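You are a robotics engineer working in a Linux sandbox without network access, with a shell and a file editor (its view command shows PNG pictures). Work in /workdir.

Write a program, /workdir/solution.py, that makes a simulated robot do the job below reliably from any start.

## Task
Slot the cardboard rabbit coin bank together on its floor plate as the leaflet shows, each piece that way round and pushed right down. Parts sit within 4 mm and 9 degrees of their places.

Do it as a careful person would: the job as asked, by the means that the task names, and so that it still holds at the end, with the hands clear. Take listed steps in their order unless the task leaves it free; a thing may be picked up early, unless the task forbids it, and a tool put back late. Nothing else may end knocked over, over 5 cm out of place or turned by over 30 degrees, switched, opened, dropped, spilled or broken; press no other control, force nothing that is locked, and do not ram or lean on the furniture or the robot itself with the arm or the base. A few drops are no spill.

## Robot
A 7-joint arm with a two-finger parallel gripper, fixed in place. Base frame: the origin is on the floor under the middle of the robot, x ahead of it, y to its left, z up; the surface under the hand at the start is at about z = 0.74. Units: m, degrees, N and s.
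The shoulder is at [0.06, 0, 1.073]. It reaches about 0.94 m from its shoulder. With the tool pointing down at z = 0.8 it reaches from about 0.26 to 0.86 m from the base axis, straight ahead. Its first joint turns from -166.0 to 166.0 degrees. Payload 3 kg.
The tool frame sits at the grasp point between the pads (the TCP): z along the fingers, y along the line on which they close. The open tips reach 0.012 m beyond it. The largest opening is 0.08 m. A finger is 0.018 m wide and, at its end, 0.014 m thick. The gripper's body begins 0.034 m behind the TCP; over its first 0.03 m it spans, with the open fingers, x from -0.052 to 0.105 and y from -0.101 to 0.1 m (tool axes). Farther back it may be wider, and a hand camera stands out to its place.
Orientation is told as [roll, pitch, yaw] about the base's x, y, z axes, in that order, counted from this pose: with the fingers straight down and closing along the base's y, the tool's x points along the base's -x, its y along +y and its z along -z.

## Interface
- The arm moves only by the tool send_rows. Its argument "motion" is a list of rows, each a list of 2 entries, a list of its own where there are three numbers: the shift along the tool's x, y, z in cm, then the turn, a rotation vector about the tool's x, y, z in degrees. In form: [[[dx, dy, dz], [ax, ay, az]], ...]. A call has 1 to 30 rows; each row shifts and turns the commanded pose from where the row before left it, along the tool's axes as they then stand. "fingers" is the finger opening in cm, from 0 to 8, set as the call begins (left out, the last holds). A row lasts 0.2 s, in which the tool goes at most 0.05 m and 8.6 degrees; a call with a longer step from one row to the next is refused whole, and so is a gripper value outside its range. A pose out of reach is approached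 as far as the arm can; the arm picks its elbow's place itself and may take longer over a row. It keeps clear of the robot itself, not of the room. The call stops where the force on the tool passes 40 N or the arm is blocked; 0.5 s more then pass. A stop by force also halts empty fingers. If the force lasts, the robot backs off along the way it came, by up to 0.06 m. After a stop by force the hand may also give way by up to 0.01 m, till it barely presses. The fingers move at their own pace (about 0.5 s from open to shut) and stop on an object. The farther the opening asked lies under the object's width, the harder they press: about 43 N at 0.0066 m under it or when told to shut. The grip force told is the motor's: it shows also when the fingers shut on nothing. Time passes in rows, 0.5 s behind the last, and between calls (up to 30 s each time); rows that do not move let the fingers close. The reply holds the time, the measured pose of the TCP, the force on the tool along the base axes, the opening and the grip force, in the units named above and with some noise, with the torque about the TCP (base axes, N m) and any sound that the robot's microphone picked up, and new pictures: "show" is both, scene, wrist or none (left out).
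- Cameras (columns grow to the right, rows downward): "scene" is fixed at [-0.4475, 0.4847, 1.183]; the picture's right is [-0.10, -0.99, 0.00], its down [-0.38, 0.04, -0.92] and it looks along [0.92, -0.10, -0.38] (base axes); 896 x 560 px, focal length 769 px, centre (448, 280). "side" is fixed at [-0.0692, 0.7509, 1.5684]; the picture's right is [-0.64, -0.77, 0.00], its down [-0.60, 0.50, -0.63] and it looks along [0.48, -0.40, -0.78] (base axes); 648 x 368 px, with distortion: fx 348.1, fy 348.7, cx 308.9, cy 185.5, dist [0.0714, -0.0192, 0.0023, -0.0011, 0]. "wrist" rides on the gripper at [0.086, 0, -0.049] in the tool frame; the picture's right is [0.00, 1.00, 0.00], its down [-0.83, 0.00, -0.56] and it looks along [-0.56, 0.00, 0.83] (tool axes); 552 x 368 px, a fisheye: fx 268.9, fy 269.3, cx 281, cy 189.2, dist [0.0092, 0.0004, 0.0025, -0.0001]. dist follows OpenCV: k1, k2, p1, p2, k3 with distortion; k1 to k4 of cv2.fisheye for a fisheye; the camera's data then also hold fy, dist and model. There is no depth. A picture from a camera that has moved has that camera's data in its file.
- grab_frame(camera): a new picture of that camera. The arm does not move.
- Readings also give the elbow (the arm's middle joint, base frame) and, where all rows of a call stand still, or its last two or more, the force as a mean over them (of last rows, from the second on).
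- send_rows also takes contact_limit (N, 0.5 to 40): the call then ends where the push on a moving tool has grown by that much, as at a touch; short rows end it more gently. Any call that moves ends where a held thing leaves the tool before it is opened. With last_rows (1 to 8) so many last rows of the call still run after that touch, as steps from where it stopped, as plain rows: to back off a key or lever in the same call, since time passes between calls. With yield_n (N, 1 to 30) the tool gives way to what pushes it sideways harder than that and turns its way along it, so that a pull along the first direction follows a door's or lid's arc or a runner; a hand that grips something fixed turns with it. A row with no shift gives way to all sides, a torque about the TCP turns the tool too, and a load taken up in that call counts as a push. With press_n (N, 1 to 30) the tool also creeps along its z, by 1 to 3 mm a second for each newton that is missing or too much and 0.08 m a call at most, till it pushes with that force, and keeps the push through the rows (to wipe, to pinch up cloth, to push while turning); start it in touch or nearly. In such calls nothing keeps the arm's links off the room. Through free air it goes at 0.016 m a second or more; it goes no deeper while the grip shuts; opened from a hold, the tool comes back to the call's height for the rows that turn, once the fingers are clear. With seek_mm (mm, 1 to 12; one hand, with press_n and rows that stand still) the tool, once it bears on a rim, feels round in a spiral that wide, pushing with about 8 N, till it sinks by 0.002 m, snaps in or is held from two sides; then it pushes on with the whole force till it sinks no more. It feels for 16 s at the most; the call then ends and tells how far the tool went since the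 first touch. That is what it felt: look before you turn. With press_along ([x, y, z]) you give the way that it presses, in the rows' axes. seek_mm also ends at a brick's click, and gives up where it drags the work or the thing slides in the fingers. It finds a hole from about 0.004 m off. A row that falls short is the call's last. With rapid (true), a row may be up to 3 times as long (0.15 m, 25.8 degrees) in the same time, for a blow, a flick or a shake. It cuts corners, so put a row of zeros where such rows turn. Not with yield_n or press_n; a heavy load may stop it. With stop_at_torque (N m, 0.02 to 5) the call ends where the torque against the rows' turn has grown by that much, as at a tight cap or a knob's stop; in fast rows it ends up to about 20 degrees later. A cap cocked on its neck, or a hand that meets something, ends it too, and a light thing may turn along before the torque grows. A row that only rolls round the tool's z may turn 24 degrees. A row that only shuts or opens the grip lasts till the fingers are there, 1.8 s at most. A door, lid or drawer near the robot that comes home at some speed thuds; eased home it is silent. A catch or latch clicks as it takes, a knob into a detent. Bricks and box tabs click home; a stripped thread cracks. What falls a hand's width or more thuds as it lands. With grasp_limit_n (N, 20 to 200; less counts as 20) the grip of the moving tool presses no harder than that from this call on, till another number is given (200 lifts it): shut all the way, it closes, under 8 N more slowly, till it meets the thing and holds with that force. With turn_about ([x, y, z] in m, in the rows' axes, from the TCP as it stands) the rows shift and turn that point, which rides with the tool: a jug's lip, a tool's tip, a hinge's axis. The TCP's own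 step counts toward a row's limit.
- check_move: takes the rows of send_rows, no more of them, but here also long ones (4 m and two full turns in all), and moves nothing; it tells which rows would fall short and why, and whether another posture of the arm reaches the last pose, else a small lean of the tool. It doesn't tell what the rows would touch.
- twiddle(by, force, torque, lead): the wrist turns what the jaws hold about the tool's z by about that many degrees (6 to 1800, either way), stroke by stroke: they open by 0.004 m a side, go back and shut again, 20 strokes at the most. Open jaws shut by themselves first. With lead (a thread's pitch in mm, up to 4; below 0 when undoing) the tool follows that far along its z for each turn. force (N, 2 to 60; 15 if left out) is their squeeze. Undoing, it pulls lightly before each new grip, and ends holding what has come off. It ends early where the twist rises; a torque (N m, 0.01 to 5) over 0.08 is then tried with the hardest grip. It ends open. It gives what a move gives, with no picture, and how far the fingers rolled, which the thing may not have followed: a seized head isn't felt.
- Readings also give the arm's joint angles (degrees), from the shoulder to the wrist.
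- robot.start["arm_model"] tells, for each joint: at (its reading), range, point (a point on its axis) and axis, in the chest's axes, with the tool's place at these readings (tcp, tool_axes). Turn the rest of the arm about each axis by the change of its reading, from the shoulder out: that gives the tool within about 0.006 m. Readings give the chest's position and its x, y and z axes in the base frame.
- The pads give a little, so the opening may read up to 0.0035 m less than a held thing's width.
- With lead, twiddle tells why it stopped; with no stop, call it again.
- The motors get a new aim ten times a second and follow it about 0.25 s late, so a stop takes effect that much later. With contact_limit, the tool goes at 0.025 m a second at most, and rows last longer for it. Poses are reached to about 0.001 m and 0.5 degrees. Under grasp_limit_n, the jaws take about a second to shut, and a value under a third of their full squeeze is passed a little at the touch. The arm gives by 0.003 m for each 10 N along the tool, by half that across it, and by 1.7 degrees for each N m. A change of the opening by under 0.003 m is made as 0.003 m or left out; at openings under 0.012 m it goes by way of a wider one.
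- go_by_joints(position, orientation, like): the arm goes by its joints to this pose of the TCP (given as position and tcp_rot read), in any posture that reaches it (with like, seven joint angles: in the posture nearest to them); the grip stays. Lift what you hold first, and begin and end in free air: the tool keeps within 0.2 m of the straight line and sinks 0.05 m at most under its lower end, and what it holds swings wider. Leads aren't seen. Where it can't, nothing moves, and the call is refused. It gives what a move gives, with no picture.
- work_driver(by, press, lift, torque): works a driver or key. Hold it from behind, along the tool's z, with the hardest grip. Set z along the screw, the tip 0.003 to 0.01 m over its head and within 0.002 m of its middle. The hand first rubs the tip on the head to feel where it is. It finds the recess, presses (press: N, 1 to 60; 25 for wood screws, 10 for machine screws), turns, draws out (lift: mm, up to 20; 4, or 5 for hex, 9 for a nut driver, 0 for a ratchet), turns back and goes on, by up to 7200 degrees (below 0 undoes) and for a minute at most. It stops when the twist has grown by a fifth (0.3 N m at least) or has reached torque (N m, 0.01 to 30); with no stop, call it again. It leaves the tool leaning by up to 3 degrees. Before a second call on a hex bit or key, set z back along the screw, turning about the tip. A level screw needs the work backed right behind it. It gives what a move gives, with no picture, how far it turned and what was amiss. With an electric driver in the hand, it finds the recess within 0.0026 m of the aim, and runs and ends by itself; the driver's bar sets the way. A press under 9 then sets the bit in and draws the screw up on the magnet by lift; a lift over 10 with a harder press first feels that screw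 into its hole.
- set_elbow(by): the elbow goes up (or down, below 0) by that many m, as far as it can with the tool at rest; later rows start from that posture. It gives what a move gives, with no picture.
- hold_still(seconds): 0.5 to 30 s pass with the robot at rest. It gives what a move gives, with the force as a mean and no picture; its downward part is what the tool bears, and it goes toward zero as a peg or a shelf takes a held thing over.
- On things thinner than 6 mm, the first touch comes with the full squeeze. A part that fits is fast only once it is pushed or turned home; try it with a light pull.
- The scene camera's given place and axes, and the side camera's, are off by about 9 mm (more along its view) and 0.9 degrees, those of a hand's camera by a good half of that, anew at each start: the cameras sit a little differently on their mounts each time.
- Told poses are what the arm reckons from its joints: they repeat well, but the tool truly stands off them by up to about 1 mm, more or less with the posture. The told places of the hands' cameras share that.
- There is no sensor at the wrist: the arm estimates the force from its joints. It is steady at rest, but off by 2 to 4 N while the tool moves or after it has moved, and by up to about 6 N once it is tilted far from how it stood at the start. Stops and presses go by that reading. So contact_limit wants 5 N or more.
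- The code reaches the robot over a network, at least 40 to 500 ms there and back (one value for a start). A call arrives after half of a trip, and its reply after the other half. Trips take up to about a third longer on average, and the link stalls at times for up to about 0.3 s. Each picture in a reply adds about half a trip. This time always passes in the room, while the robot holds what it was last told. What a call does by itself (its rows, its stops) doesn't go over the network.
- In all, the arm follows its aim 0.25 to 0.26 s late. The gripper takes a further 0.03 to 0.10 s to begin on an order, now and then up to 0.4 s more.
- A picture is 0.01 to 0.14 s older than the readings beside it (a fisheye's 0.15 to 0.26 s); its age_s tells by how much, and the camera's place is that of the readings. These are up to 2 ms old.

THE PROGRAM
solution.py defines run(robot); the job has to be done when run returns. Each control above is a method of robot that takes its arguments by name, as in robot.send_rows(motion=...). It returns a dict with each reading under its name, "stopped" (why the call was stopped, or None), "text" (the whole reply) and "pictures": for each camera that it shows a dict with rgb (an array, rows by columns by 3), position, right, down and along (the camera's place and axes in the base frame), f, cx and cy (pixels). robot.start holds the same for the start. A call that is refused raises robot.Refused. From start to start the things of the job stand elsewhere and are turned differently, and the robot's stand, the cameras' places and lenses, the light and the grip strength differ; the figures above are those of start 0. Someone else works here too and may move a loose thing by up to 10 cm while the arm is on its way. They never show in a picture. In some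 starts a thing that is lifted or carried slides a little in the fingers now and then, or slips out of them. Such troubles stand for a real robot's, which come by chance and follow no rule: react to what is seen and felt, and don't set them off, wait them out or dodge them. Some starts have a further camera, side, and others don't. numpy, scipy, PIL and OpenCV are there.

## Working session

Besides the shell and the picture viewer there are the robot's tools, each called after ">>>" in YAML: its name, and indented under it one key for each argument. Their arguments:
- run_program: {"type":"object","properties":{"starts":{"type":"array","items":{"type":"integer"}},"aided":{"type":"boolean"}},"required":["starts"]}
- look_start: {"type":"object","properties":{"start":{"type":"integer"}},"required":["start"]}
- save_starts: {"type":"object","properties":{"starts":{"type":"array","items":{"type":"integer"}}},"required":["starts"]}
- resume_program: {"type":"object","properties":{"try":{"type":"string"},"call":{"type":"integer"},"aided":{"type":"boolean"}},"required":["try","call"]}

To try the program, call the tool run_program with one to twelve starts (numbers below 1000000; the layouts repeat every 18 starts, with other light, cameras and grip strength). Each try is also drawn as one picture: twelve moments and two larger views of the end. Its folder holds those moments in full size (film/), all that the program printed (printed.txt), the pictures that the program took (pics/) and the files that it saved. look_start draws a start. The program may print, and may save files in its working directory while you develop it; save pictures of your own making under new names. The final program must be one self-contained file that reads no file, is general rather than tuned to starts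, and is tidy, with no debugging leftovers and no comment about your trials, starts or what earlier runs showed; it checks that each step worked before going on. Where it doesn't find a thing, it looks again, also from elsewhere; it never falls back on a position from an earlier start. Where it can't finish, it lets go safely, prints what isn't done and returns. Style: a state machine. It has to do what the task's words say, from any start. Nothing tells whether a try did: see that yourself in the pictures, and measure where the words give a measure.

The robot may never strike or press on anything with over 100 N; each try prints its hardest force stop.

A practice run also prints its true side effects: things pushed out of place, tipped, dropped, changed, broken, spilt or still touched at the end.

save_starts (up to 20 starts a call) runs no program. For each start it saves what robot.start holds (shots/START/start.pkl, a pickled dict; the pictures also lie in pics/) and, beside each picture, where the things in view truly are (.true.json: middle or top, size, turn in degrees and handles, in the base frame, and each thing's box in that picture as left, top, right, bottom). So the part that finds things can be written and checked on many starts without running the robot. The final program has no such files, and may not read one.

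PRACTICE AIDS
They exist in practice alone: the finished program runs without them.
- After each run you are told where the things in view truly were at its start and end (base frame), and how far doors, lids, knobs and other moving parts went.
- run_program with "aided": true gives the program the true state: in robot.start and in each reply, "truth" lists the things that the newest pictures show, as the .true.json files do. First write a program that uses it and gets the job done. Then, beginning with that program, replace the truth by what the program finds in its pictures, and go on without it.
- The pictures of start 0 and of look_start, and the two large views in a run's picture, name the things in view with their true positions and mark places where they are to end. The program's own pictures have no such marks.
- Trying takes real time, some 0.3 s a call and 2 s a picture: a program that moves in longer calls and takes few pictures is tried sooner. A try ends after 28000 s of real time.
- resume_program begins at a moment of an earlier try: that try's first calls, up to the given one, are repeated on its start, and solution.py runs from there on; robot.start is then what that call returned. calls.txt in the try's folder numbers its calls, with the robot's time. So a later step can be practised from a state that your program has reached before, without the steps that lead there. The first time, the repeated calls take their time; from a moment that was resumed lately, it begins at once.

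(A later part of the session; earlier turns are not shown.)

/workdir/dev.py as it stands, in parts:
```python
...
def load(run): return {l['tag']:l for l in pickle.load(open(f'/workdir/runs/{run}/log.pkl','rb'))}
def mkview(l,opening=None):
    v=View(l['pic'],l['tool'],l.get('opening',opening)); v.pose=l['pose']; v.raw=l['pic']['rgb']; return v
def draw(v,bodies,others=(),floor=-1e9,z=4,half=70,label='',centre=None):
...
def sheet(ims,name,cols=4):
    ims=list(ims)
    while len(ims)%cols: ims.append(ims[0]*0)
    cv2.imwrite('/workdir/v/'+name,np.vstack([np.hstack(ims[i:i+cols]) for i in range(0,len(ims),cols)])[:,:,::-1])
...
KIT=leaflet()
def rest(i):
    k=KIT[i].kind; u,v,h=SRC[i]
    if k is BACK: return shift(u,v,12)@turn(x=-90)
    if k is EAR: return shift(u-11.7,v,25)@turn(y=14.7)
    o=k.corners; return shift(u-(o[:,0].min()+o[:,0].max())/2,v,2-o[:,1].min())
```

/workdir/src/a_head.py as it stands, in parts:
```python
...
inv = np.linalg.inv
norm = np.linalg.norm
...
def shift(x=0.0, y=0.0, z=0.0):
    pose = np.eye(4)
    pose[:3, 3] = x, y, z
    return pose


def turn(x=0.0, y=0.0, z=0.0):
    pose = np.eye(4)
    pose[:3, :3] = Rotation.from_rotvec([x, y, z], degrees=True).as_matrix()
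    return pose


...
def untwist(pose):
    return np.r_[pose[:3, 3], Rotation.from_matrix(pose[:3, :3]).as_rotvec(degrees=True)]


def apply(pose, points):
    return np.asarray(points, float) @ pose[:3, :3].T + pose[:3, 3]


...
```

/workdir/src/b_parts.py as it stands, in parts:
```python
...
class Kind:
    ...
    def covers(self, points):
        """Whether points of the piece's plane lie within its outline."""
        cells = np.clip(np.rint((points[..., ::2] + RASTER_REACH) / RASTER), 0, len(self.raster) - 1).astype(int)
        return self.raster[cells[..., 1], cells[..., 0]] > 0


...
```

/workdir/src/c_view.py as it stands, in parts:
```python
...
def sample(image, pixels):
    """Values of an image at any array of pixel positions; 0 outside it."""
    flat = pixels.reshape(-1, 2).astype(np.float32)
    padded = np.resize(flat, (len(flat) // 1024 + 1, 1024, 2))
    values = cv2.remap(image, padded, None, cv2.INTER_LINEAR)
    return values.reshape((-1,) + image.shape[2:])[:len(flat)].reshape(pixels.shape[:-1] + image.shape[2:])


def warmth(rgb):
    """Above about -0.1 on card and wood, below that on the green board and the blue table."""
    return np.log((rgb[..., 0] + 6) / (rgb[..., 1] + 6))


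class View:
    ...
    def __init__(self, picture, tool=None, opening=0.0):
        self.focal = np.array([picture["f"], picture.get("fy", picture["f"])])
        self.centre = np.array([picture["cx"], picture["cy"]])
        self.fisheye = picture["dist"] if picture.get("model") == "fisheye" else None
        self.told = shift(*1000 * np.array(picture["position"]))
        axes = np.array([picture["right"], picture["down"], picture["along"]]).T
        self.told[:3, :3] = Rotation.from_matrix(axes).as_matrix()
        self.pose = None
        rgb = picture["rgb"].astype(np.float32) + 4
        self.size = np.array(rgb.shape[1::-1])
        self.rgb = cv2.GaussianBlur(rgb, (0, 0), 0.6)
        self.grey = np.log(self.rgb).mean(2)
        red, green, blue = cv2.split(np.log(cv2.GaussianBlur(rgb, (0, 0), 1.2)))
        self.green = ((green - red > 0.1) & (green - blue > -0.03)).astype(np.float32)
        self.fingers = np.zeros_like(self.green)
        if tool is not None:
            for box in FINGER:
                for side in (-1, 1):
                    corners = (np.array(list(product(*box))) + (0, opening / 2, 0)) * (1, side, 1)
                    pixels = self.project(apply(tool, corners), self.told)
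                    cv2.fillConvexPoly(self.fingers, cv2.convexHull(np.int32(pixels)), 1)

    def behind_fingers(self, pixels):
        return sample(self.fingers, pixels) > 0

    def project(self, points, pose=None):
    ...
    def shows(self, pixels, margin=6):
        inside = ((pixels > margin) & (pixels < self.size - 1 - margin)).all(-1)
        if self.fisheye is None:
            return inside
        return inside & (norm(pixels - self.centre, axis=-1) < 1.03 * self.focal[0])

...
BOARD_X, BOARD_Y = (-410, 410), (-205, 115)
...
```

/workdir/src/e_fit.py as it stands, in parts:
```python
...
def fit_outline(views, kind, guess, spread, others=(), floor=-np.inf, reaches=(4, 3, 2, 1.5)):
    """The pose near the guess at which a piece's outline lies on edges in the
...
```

View /workdir/v/b.png

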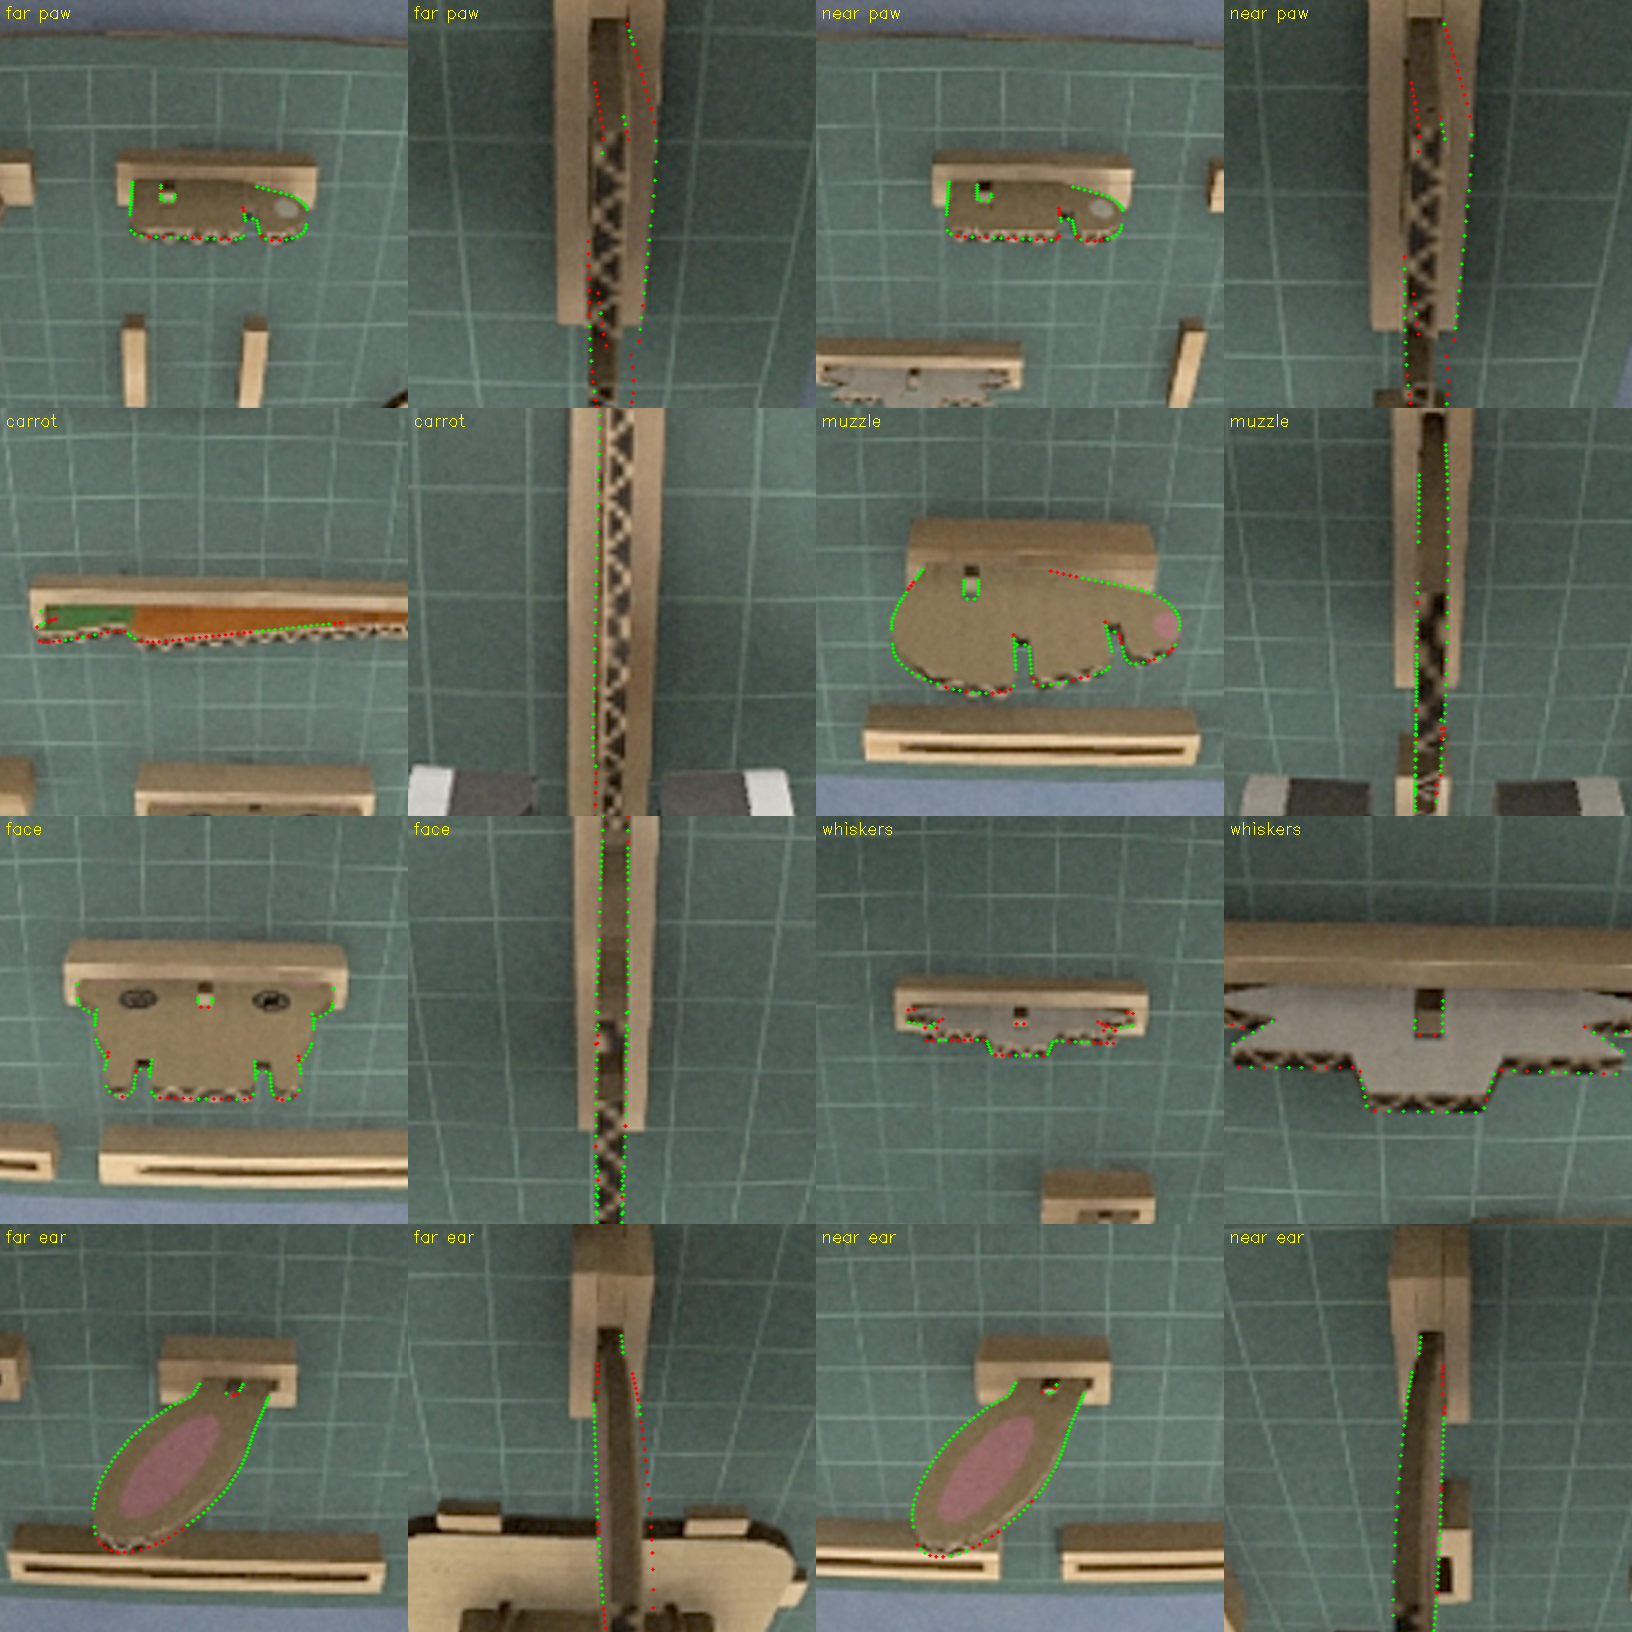

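```bash
cd /workdir && cat > t_fit2.py <<'EOF'
from dev import *
L=load('005_start0'); ims=[]
S=lambda i: shift(z=8)@KIT[i].seat
plate=(PLATE,shift(z=6)@FLAT)
for i,tags,n in [(0,['0 check'],1),(1,['1 check'],2),(1,['2 hover'],2),(2,['2 check'],3),(2,['3 check','4 check'],4),(3,['3 check'],4),(4,['4 check'],5),(5,['5 check'],6),(6,['6 check'],7),(7,['7 check'],8),(8,['8 check'],9),(9,['9 check'],10),(10,['10 check'],11),(11,['11 check'],12),(11,['12 hover'],12),(12,['12 check'],13),(11,['12 check'],13),(12,['14 hover'],14),(12,['13 check','14 hover'],14),(13,['13 check'],14),(15,['15 check'],14)]:
    vs=[mkview(L[t],4 if 'hover' in t else 8.5) for t in tags]
    others=[plate]+[(q.kind,S(j)) for j,q in enumerate(KIT[:n]) if j!=i]
    P,q=fit_outline(vs,KIT[i].kind,S(i),(.5,.5,.5,1.5,1.5,3),others,9)
    print(KIT[i].name,tags,untwist(inv(S(i))@P),round(q,2))
    ims+=[draw(v,[(KIT[i].kind,P)],others,9,z=3,half=68,label=KIT[i].name+' '+t) for v,t in zip(vs,tags)]
sheet(ims[:12],'a.png');sheet(ims[12:],'b.png')
EOF
python t_fit2.py
```

```text
far flank ['0 check'] [ 0.09 -0.09  0.08  0.56 -0.29  0.2 ] 0.85
near flank ['1 check'] [ 0.12  0.27  0.3   0.34 -0.15  0.2 ] 0.75
near flank ['2 hover'] [ 0.12  0.07  0.13 -0.03  0.11  0.41] 0.58
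chest ['2 check'] [ 0.32 -0.15 -0.04  0.17 -0.07  0.44] 0.7
chest ['3 check', '4 check'] [-0.06 -0.54 -0.09  0.13 -0.1   0.15] 0.47
rump ['3 check'] [-0.29 -0.36 -0.18  0.31 -0.26 -0.14] 0.9
back ['4 check'] [ 0.62 -0.18 -1.1   1.21  0.74  0.44] 0.68
tail ['5 check'] [-0.15 -0.45 -0.35  0.37  0.97 -0.55] 0.71
far foot ['6 check'] [-0.06 -0.3  -0.16  0.38 -0.07  0.35] 0.54
near foot ['7 check'] [-0.34 -0.08 -0.18  0.89  0.23 -0.38] 0.73
far paw ['8 check'] [-0.28  0.14 -0.05 -0.76 -0.58  0.7 ] 0.48
near paw ['9 check'] [-0.5   0.37 -0.06  0.32  0.53  1.81] 0.55
carrot ['10 check'] [-0.03  0.65 -0.42 -1.72  0.8  -1.  ] 0.44
muzzle ['11 check'] [-1.22  0.55 -0.19 -0.07 -1.45  0.21] 0.56
muzzle ['12 hover'] [-1.44  0.06  0.14  0.07 -2.22 -0.19] 0.63
face ['12 check'] [-0.87 -1.36 -0.21  1.23 -0.29  0.49] 0.7
muzzle ['12 check'] [-0.45  0.53  0.01 -0.37 -0.94 -2.61] 0.52
face ['14 hover'] [-0.06 -0.42  0.07  0.97 -0.4   0.3 ] 0.73
face ['13 check', '14 hover'] [-0.15 -0.7  -0.36  1.6  -0.62  0.37] 0.77
whiskers ['13 check'] [-0.2  -0.71 -0.2  -0.75 -0.25  1.  ] 0.49
near ear ['15 check'] [ 0.12 -0.31 -0.17  0.09 -1.15 -0.27] 0.76
```

View /workdir/v/a.png

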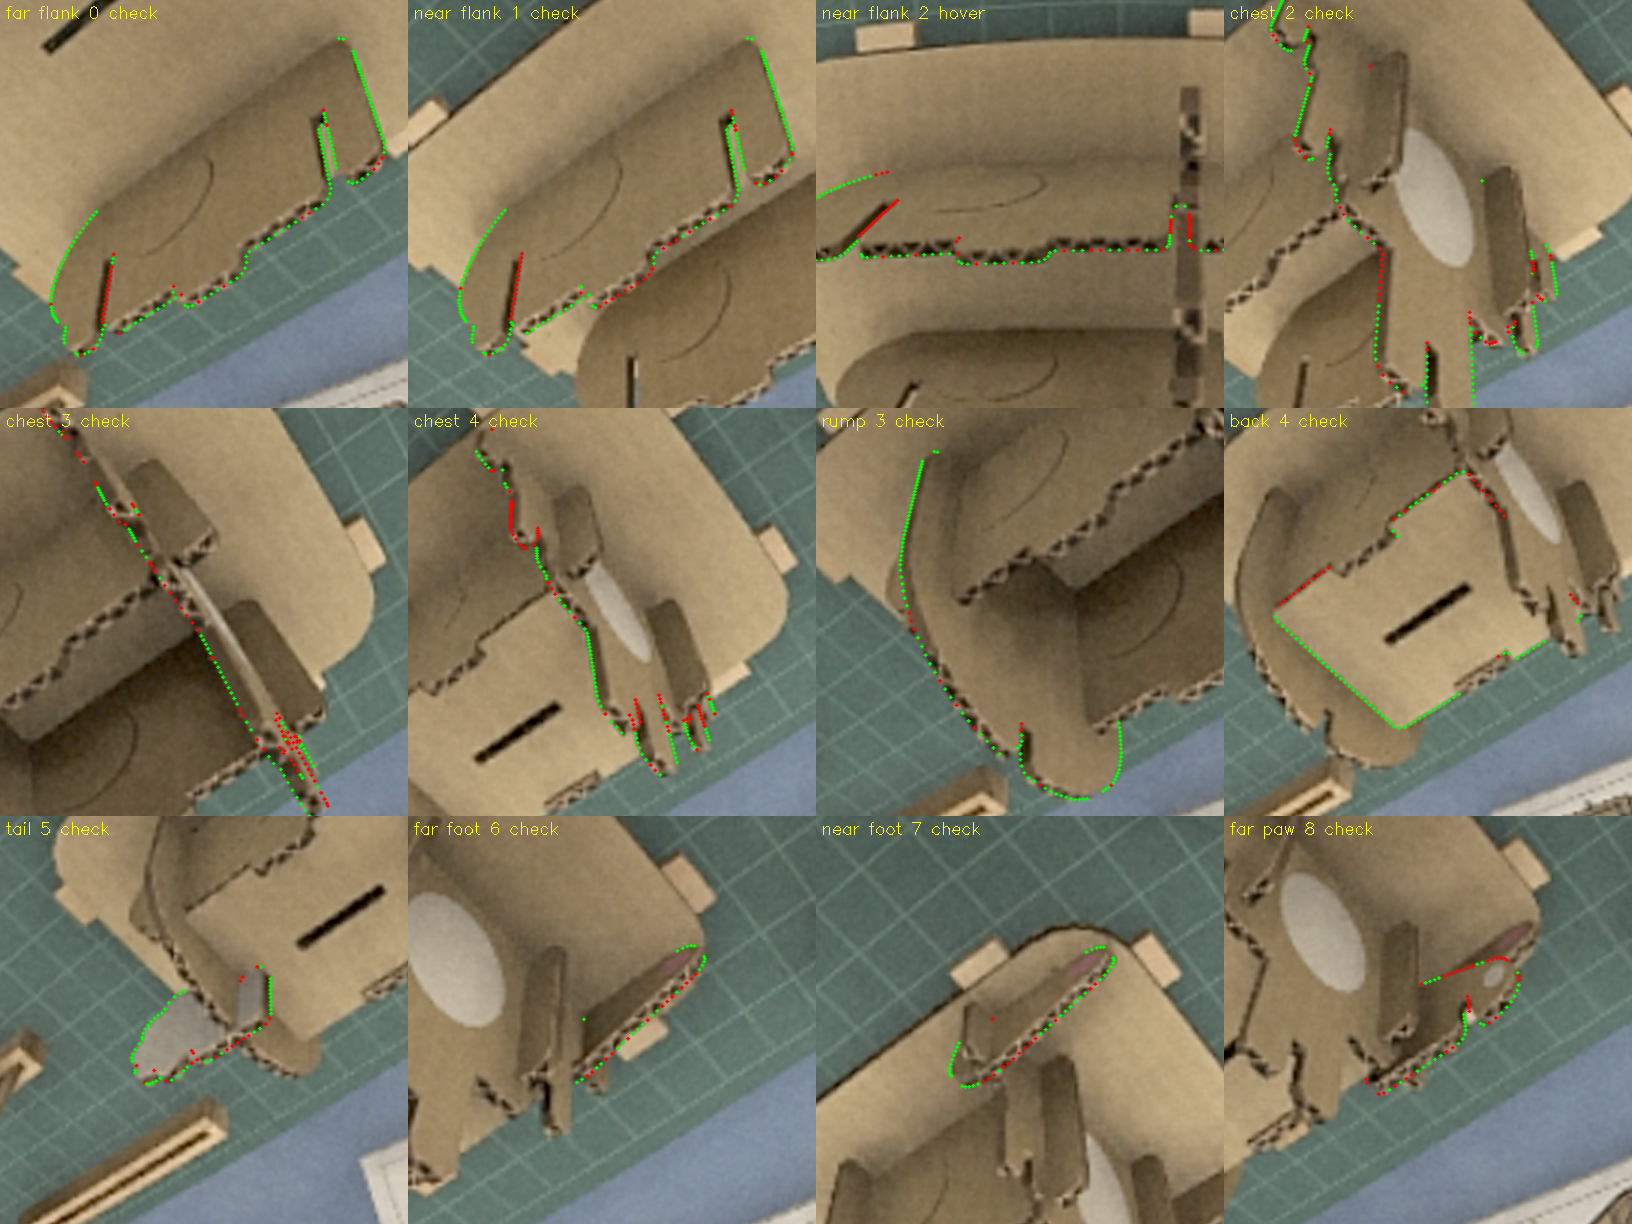

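View /workdir/v/b.png

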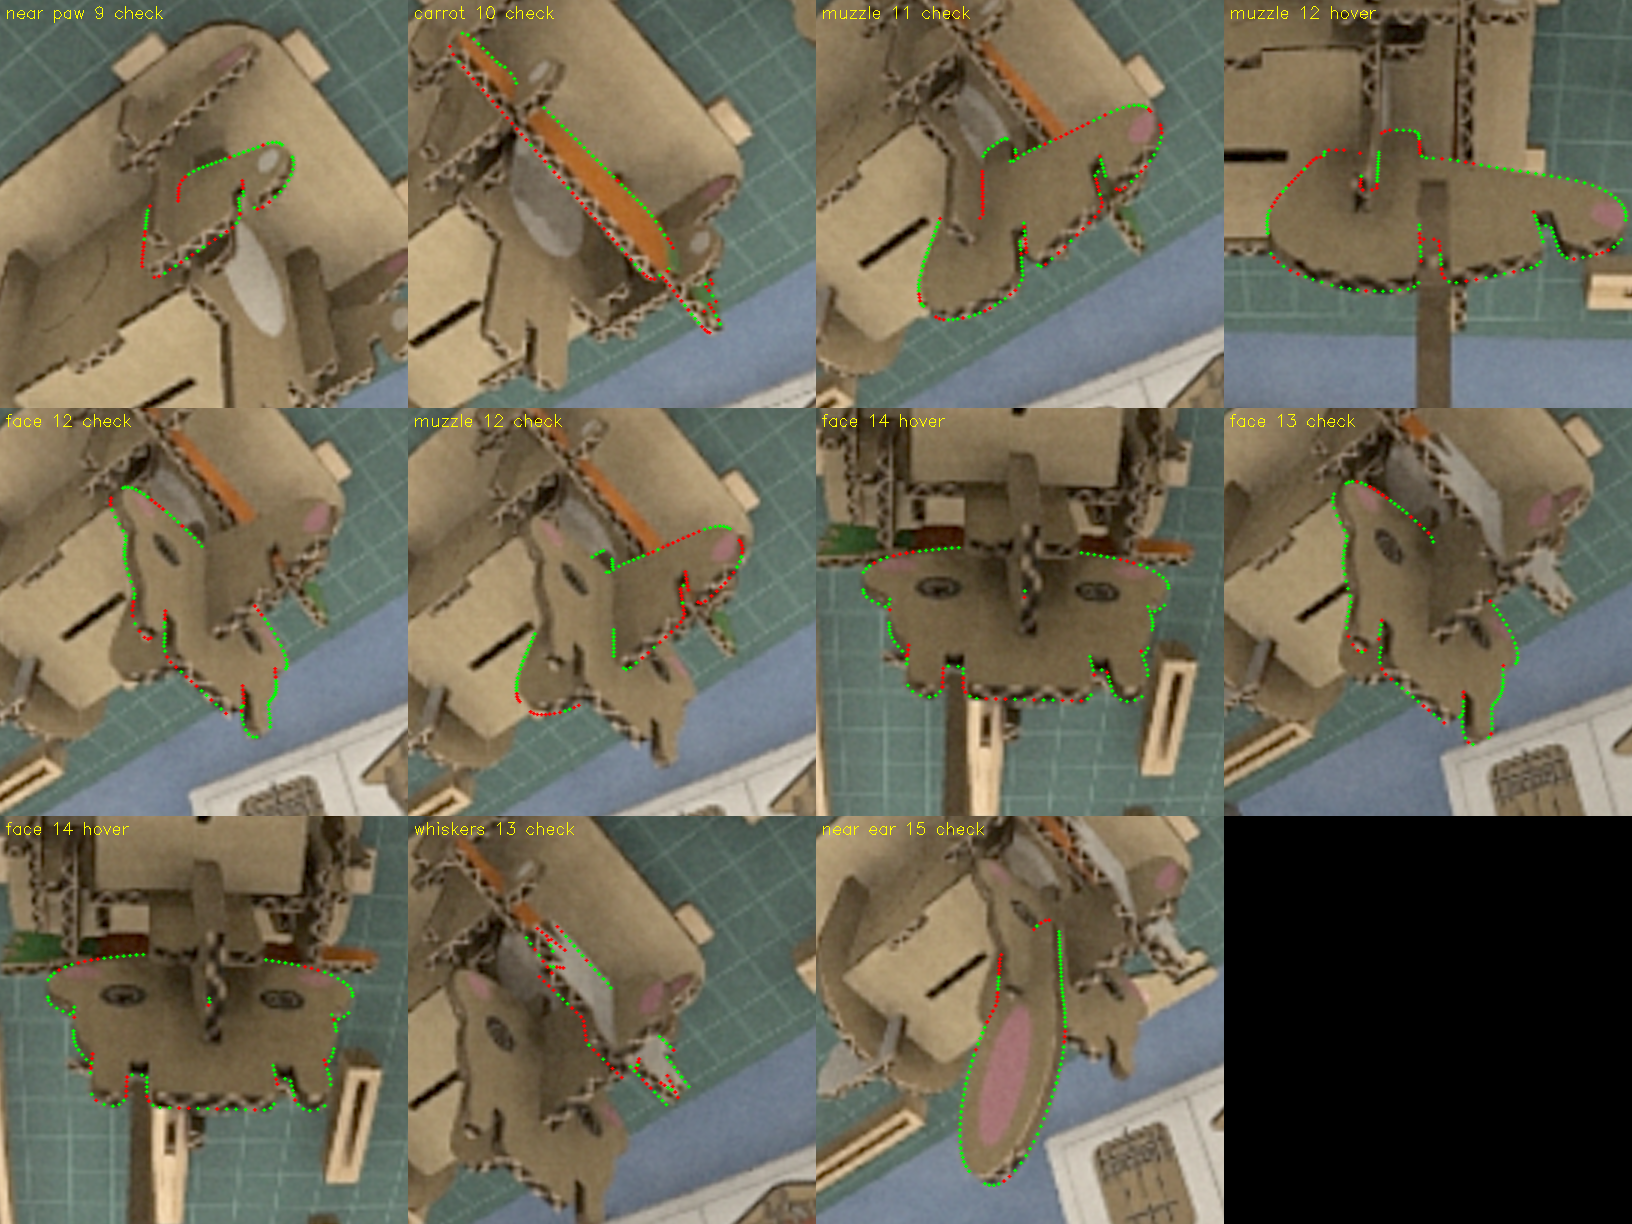

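```bash
cd /workdir && cat > src/f_find.py <<'EOF'


def solid(views, points):
    """How surely something stands at each point: two views show it, and none sees the board or table through it."""
    sure, count = np.ones(points.shape[:-1], np.float32), 0
    for view in views:
        pixels = view.project(points)
        shown = view.shows(pixels) & ~view.behind_fingers(pixels)
        shown &= norm(points - view.pose[:3, 3], axis=-1) < 480
        warm = np.clip((sample(warmth(view.rgb), pixels) - view.board_warmth) / 0.25, 0, 1)
        sure = np.minimum(sure, np.where(shown, warm, 1))
        count = count + shown
    return sure * (count >= 2)


def stencil(inside):
    """Weights that give 1 on a solid shape with nothing round it."""
    ring = (cv2.dilate(np.uint8(inside), np.ones((7, 7))) > 0) & ~inside
    return inside / inside.sum() - ring / ring.sum()


def standing_places(views, kinds):
    """Likely poses of pieces that stand upright along the board: (score, kind, pose)."""
    xs, ys, zs = np.arange(-420, 420, 2.0), np.arange(*BOARD_Y, 2.0), np.arange(12, 120, 2.0)
    space = np.stack([solid(views, np.stack(np.broadcast_arrays(xs, y, zs[:, None]), -1)) for y in ys])
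    space -= 0.25 * (np.roll(space, 5, 0) + np.roll(space, -5, 0))
    waves = np.fft.rfft(space)
    window = np.stack(np.broadcast_arrays(np.fft.ifftshift(xs), 0, zs[:, None]), -1)
    for kind in kinds:
        for yaw, pitch in product((0,) if kind.mirrored else (0, 180), (-15, 0, 15)):
            pose = turn(z=yaw) @ turn(y=pitch)
            pose = shift(z=HOLDER_FLOOR - apply(pose, kind.rim)[:, 2].min()) @ pose
            weights = np.fft.rfft(stencil(kind.covers(apply(inv(pose), window)))).conj()
            score = np.fft.irfft(np.einsum("yzk,zk->yk", waves, weights))
            for row, column in summits(score):
                yield score[row, column], kind, shift(xs[column], ys[row]) @ pose


def summits(score, least=0.3):
    score = np.float32(score)
    return np.argwhere((score == cv2.dilate(score, np.ones((11, 11)))) & (score > least))


HOLDER_FLOOR = 2.0
EOF
python - <<'EOF'
s=open('/workdir/src/c_view.py').read()
s=s.replace('''        self.fingers = np.zeros_like''','''        self.board_warmth = np.median(warmth(self.rgb)[self.green > 0]) + 0.1 if self.green.any() else -0.2
        self.fingers = np.zeros_like''')
open('/workdir/src/c_view.py','w').write(s)
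EOF
cat > t_find.py <<'EOF'
from dev import *
import sys,time
for run in sys.argv[1:]:
    L=load(run); vs=[mkview(l,80) for t,l in L.items() if t.startswith('cal') and l['ok']]
    t=time.time(); kinds=list({p.kind:0 for p in KIT if p.kind is not BACK})
    c=sorted(standing_places(vs,kinds),key=lambda r:-r[0]); print(run,len(c),time.time()-t,[round(v.board_warmth,2) for v in vs])
    for i,p in enumerate(KIT):
        if p.kind is BACK: continue
        near=[r for r in c if abs(r[2][1,3]-rest(i)[1,3])<15 and abs(r[2][0,3]-rest(i)[0,3])<40]
        print('%-10s'%p.name,' | '.join('%.2f %s %s'%(s,k.name,np.round(untwist(inv(rest(i))@P)[[0,1,4,5]]).astype(int)) for s,k,P in near[:3]))
    print('else',[(round(s,2),k.name,np.round(P[:2,3])) for s,k,P in c if all(abs(P[1,3]-rest(i)[1,3])>15 or abs(P[0,3]-rest(i)[0,3])>60 for i in range(16))][:4])
EOF
python t_find.py 006_start1 006_start2
```

```text
006_start1 735 3.1731183528900146 [np.float32(-0.14), np.float32(-0.14), np.float32(-0.14), np.float32(-0.14), np.float32(-0.14)]
far flank  0.51 flank [0 3 0 0] | 0.45 flank [  0   3   0 180] | 0.35 flank [-10   7  15   0]
near flank 0.46 flank [-3  5  0  0] | 0.44 flank [ -1   7   0 180] | 0.38 flank [ 11   5   0 178]
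chest      0.44 chest [1 3 0 0] | 0.32 foot [ 21  -9   0 178] | 0.32 paw [ 27 -11   0 180]
rump       0.50 rump [3 5 0 0] | 0.39 flank [ 29  13 -15   0] | 0.38 ear [-13  13  15   0]
tail       0.48 whiskers [16 -7  0  0] | 0.48 foot [  2  -7   0 178] | 0.47 tail [ 2  1 15  0]
far foot   0.68 foot [ 2 -1 15  0] | 0.64 foot [-32   3   0 178] | 0.61 paw [  2   1 -15   0]
near foot  0.66 foot [ 6 -1 15  0] | 0.65 foot [-26   3   0 178] | 0.62 tail [ 10   1   0 178]
far paw    0.64 tail [-29  -1 -15   0] | 0.63 tail [  1  -1   0 178] | 0.61 tail [ -3   1   0 180]
near paw   0.62 tail [ -3   1   0 178] | 0.61 tail [ -5   1   0 180] | 0.59 tail [-31   1 -15   0]
carrot     0.62 carrot [-7  1  0  0] | 0.62 foot [-23  -1   0   0] | 0.58 foot [19  1 15  0]
muzzle     0.58 tail [-14  13   0 178] | 0.57 paw [-18  13   0   0] | 0.53 face [-22   7   0   0]
face       0.64 face [-2  3  0  0] | 0.53 face [ -4   3 -15   0] | 0.51 face [-4  3 15  0]
whiskers   0.60 foot [4 5 0 0] | 0.56 foot [ -4   5   0 180] | 0.56 foot [  0  -1   0 178]
far ear    0.65 ear [1 1 0 0] | 0.58 ear [  9  -1 -15   0] | 0.53 ear [ 10  -1   0 180]
near ear   0.63 ear [2 1 0 0] | 0.62 ear [ 10  -1 -15   0] | 0.58 foot [ -6  -7   0 180]
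else [(np.float64(0.55), 'whiskers', array([-368.,  113.])), (np.float64(0.54), 'carrot', array([18., 47.])), (np.float64(0.53), 'carrot', array([-16.,  47.])), (np.float64(0.52), 'tail', array([382., 113.]))]
006_start2 778 3.103041410446167 [np.float32(-0.14), np.float32(-0.15), np.float32(-0.15), np.float32(-0.15), np.float32(-0.14)]
far flank  0.51 flank [0 3 0 0] | 0.45 flank [  0   3   0 180] | 0.36 flank [ 14   7   0 178]
near flank 0.49 flank [-3  5  0  0] | 0.45 flank [ -1   7   0 180] | 0.40 flank [ 11   5   0 178]
chest      0.33 tail [ 17 -11 -15   0] | 0.32 foot [ 21  -9   0 178] | 0.32 chest [1 3 0 0]
rump       0.51 rump [5 5 0 0] | 0.40 ear [-17   9   0   0] | 0.38 ear [-17   9   0 178]
tail       0.51 whiskers [16 -7  0  0] | 0.49 foot [  2  -7   0 178] | 0.48 tail [0 1 0 0]
far foot   0.71 foot [ 2 -1 15  0] | 0.65 foot [-32   3   0 178] | 0.61 whiskers [-16   3   0   0]
near foot  0.70 foot [ 6 -1 15  0] | 0.65 foot [-26  -1   0 178] | 0.60 paw [  6   1 -15   0]
far paw    0.67 tail [-29  -1 -15   0] | 0.66 tail [  1  -1   0 178] | 0.63 tail [ -3   1   0 180]
near paw   0.62 tail [ -3   1   0 178] | 0.61 tail [ -5   1   0 180] | 0.61 tail [-31   1 -15   0]
carrot     0.66 carrot [-7  1  0  0] | 0.62 foot [-21  -1   0   0] | 0.60 foot [ -5   1   0 178]
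muzzle     0.60 tail [-14  13   0 178] | 0.59 paw [-18  13   0   0] | 0.54 whiskers [-28  13  15   0]
face       0.64 face [-2  3  0  0] | 0.53 face [ -4   3 -15   0] | 0.51 face [-4  3 15  0]
whiskers   0.60 foot [4 5 0 0] | 0.59 foot [  0  -1   0 178] | 0.58 whiskers [0 1 0 0]
far ear    0.66 ear [1 1 0 0] | 0.58 ear [  9  -1 -15   0] | 0.52 ear [ 10  -1   0 180]
near ear   0.66 ear [2 1 0 0] | 0.63 ear [ 10  -1 -15   0] | 0.59 foot [ -6  -7   0 180]
else [(np.float64(0.56), 'carrot', array([20., 45.])), (np.float64(0.54), 'carrot', array([-18.,  45.])), (np.float64(0.54), 'paw', array([-380.,  113.])), (np.float64(0.54), 'tail', array([382., 113.]))]
```

```bash
cd /workdir && head -c 2500 runs/006_start5/calls.txt; grep -rh "short" runs/00[2-6]*/printed.txt runs/00[2-6]*/calls.txt | head -5; cat > t_plate.py <<'EOF'
from dev import *
for run in sorted(glob.glob('runs/006*')):
    L=load(run[5:]); vs=[mkview(l,80) for t,l in L.items() if t.startswith('cal') and l['ok']]
    g=shift(z=6)@FLAT
    P,q=fit_outline(vs,PLATE,g,(2,2,2,1,1,1),[(k.kind,rest(i)) for i,k in enumerate(KIT)])
    print(run,untwist(P@inv(g)),round(q,2))
EOF
python t_plate.py
```

```text
1 4.0 s send_rows
2 5.0 s send_rows
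3 8.2 s send_rows
4 9.2 s send_rows
5 11.9 s send_rows
6 12.9 s send_rows
7 15.7 s send_rows
8 16.6 s send_rows
9 19.7 s send_rows
10 20.6 s send_rows
11 23.9 s go_by_joints
12 26.9 s send_rows
13 27.9 s send_rows
14 33.1 s send_rows
15 34.1 s send_rows
16 35.9 s send_rows
17 37.7 s send_rows
18 39.5 s send_rows
19 41.2 s send_rows
20 43.2 s send_rows
21 45.2 s send_rows
22 46.2 s send_rows
23 49.8 s send_rows
24 50.7 s send_rows
25 55.6 s send_rows
26 56.5 s send_rows
27 58.3 s send_rows
28 60.2 s send_rows
29 62.2 s send_rows
30 64.3 s send_rows
31 65.3 s send_rows
32 66.5 s send_rows
33 67.5 s send_rows
runs/006_start1 [-0.01 -0.63  1.95  0.49  0.03  0.04] 0.72
runs/006_start15 [-0.07 -0.31  1.09  0.44  0.03  0.08] 0.7
runs/006_start2 [-0.12 -0.48  0.59  1.15 -0.01  0.1 ] 0.71
runs/006_start4 [-0.09 -0.53  0.88  1.04 -0.04  0.03] 0.69
runs/006_start5 [-0.03 -0.58  1.47  0.38  0.03  0.08] 0.7
runs/006_start6 [-0.11 -0.41  0.35  1.33  0.04  0.07] 0.71
```

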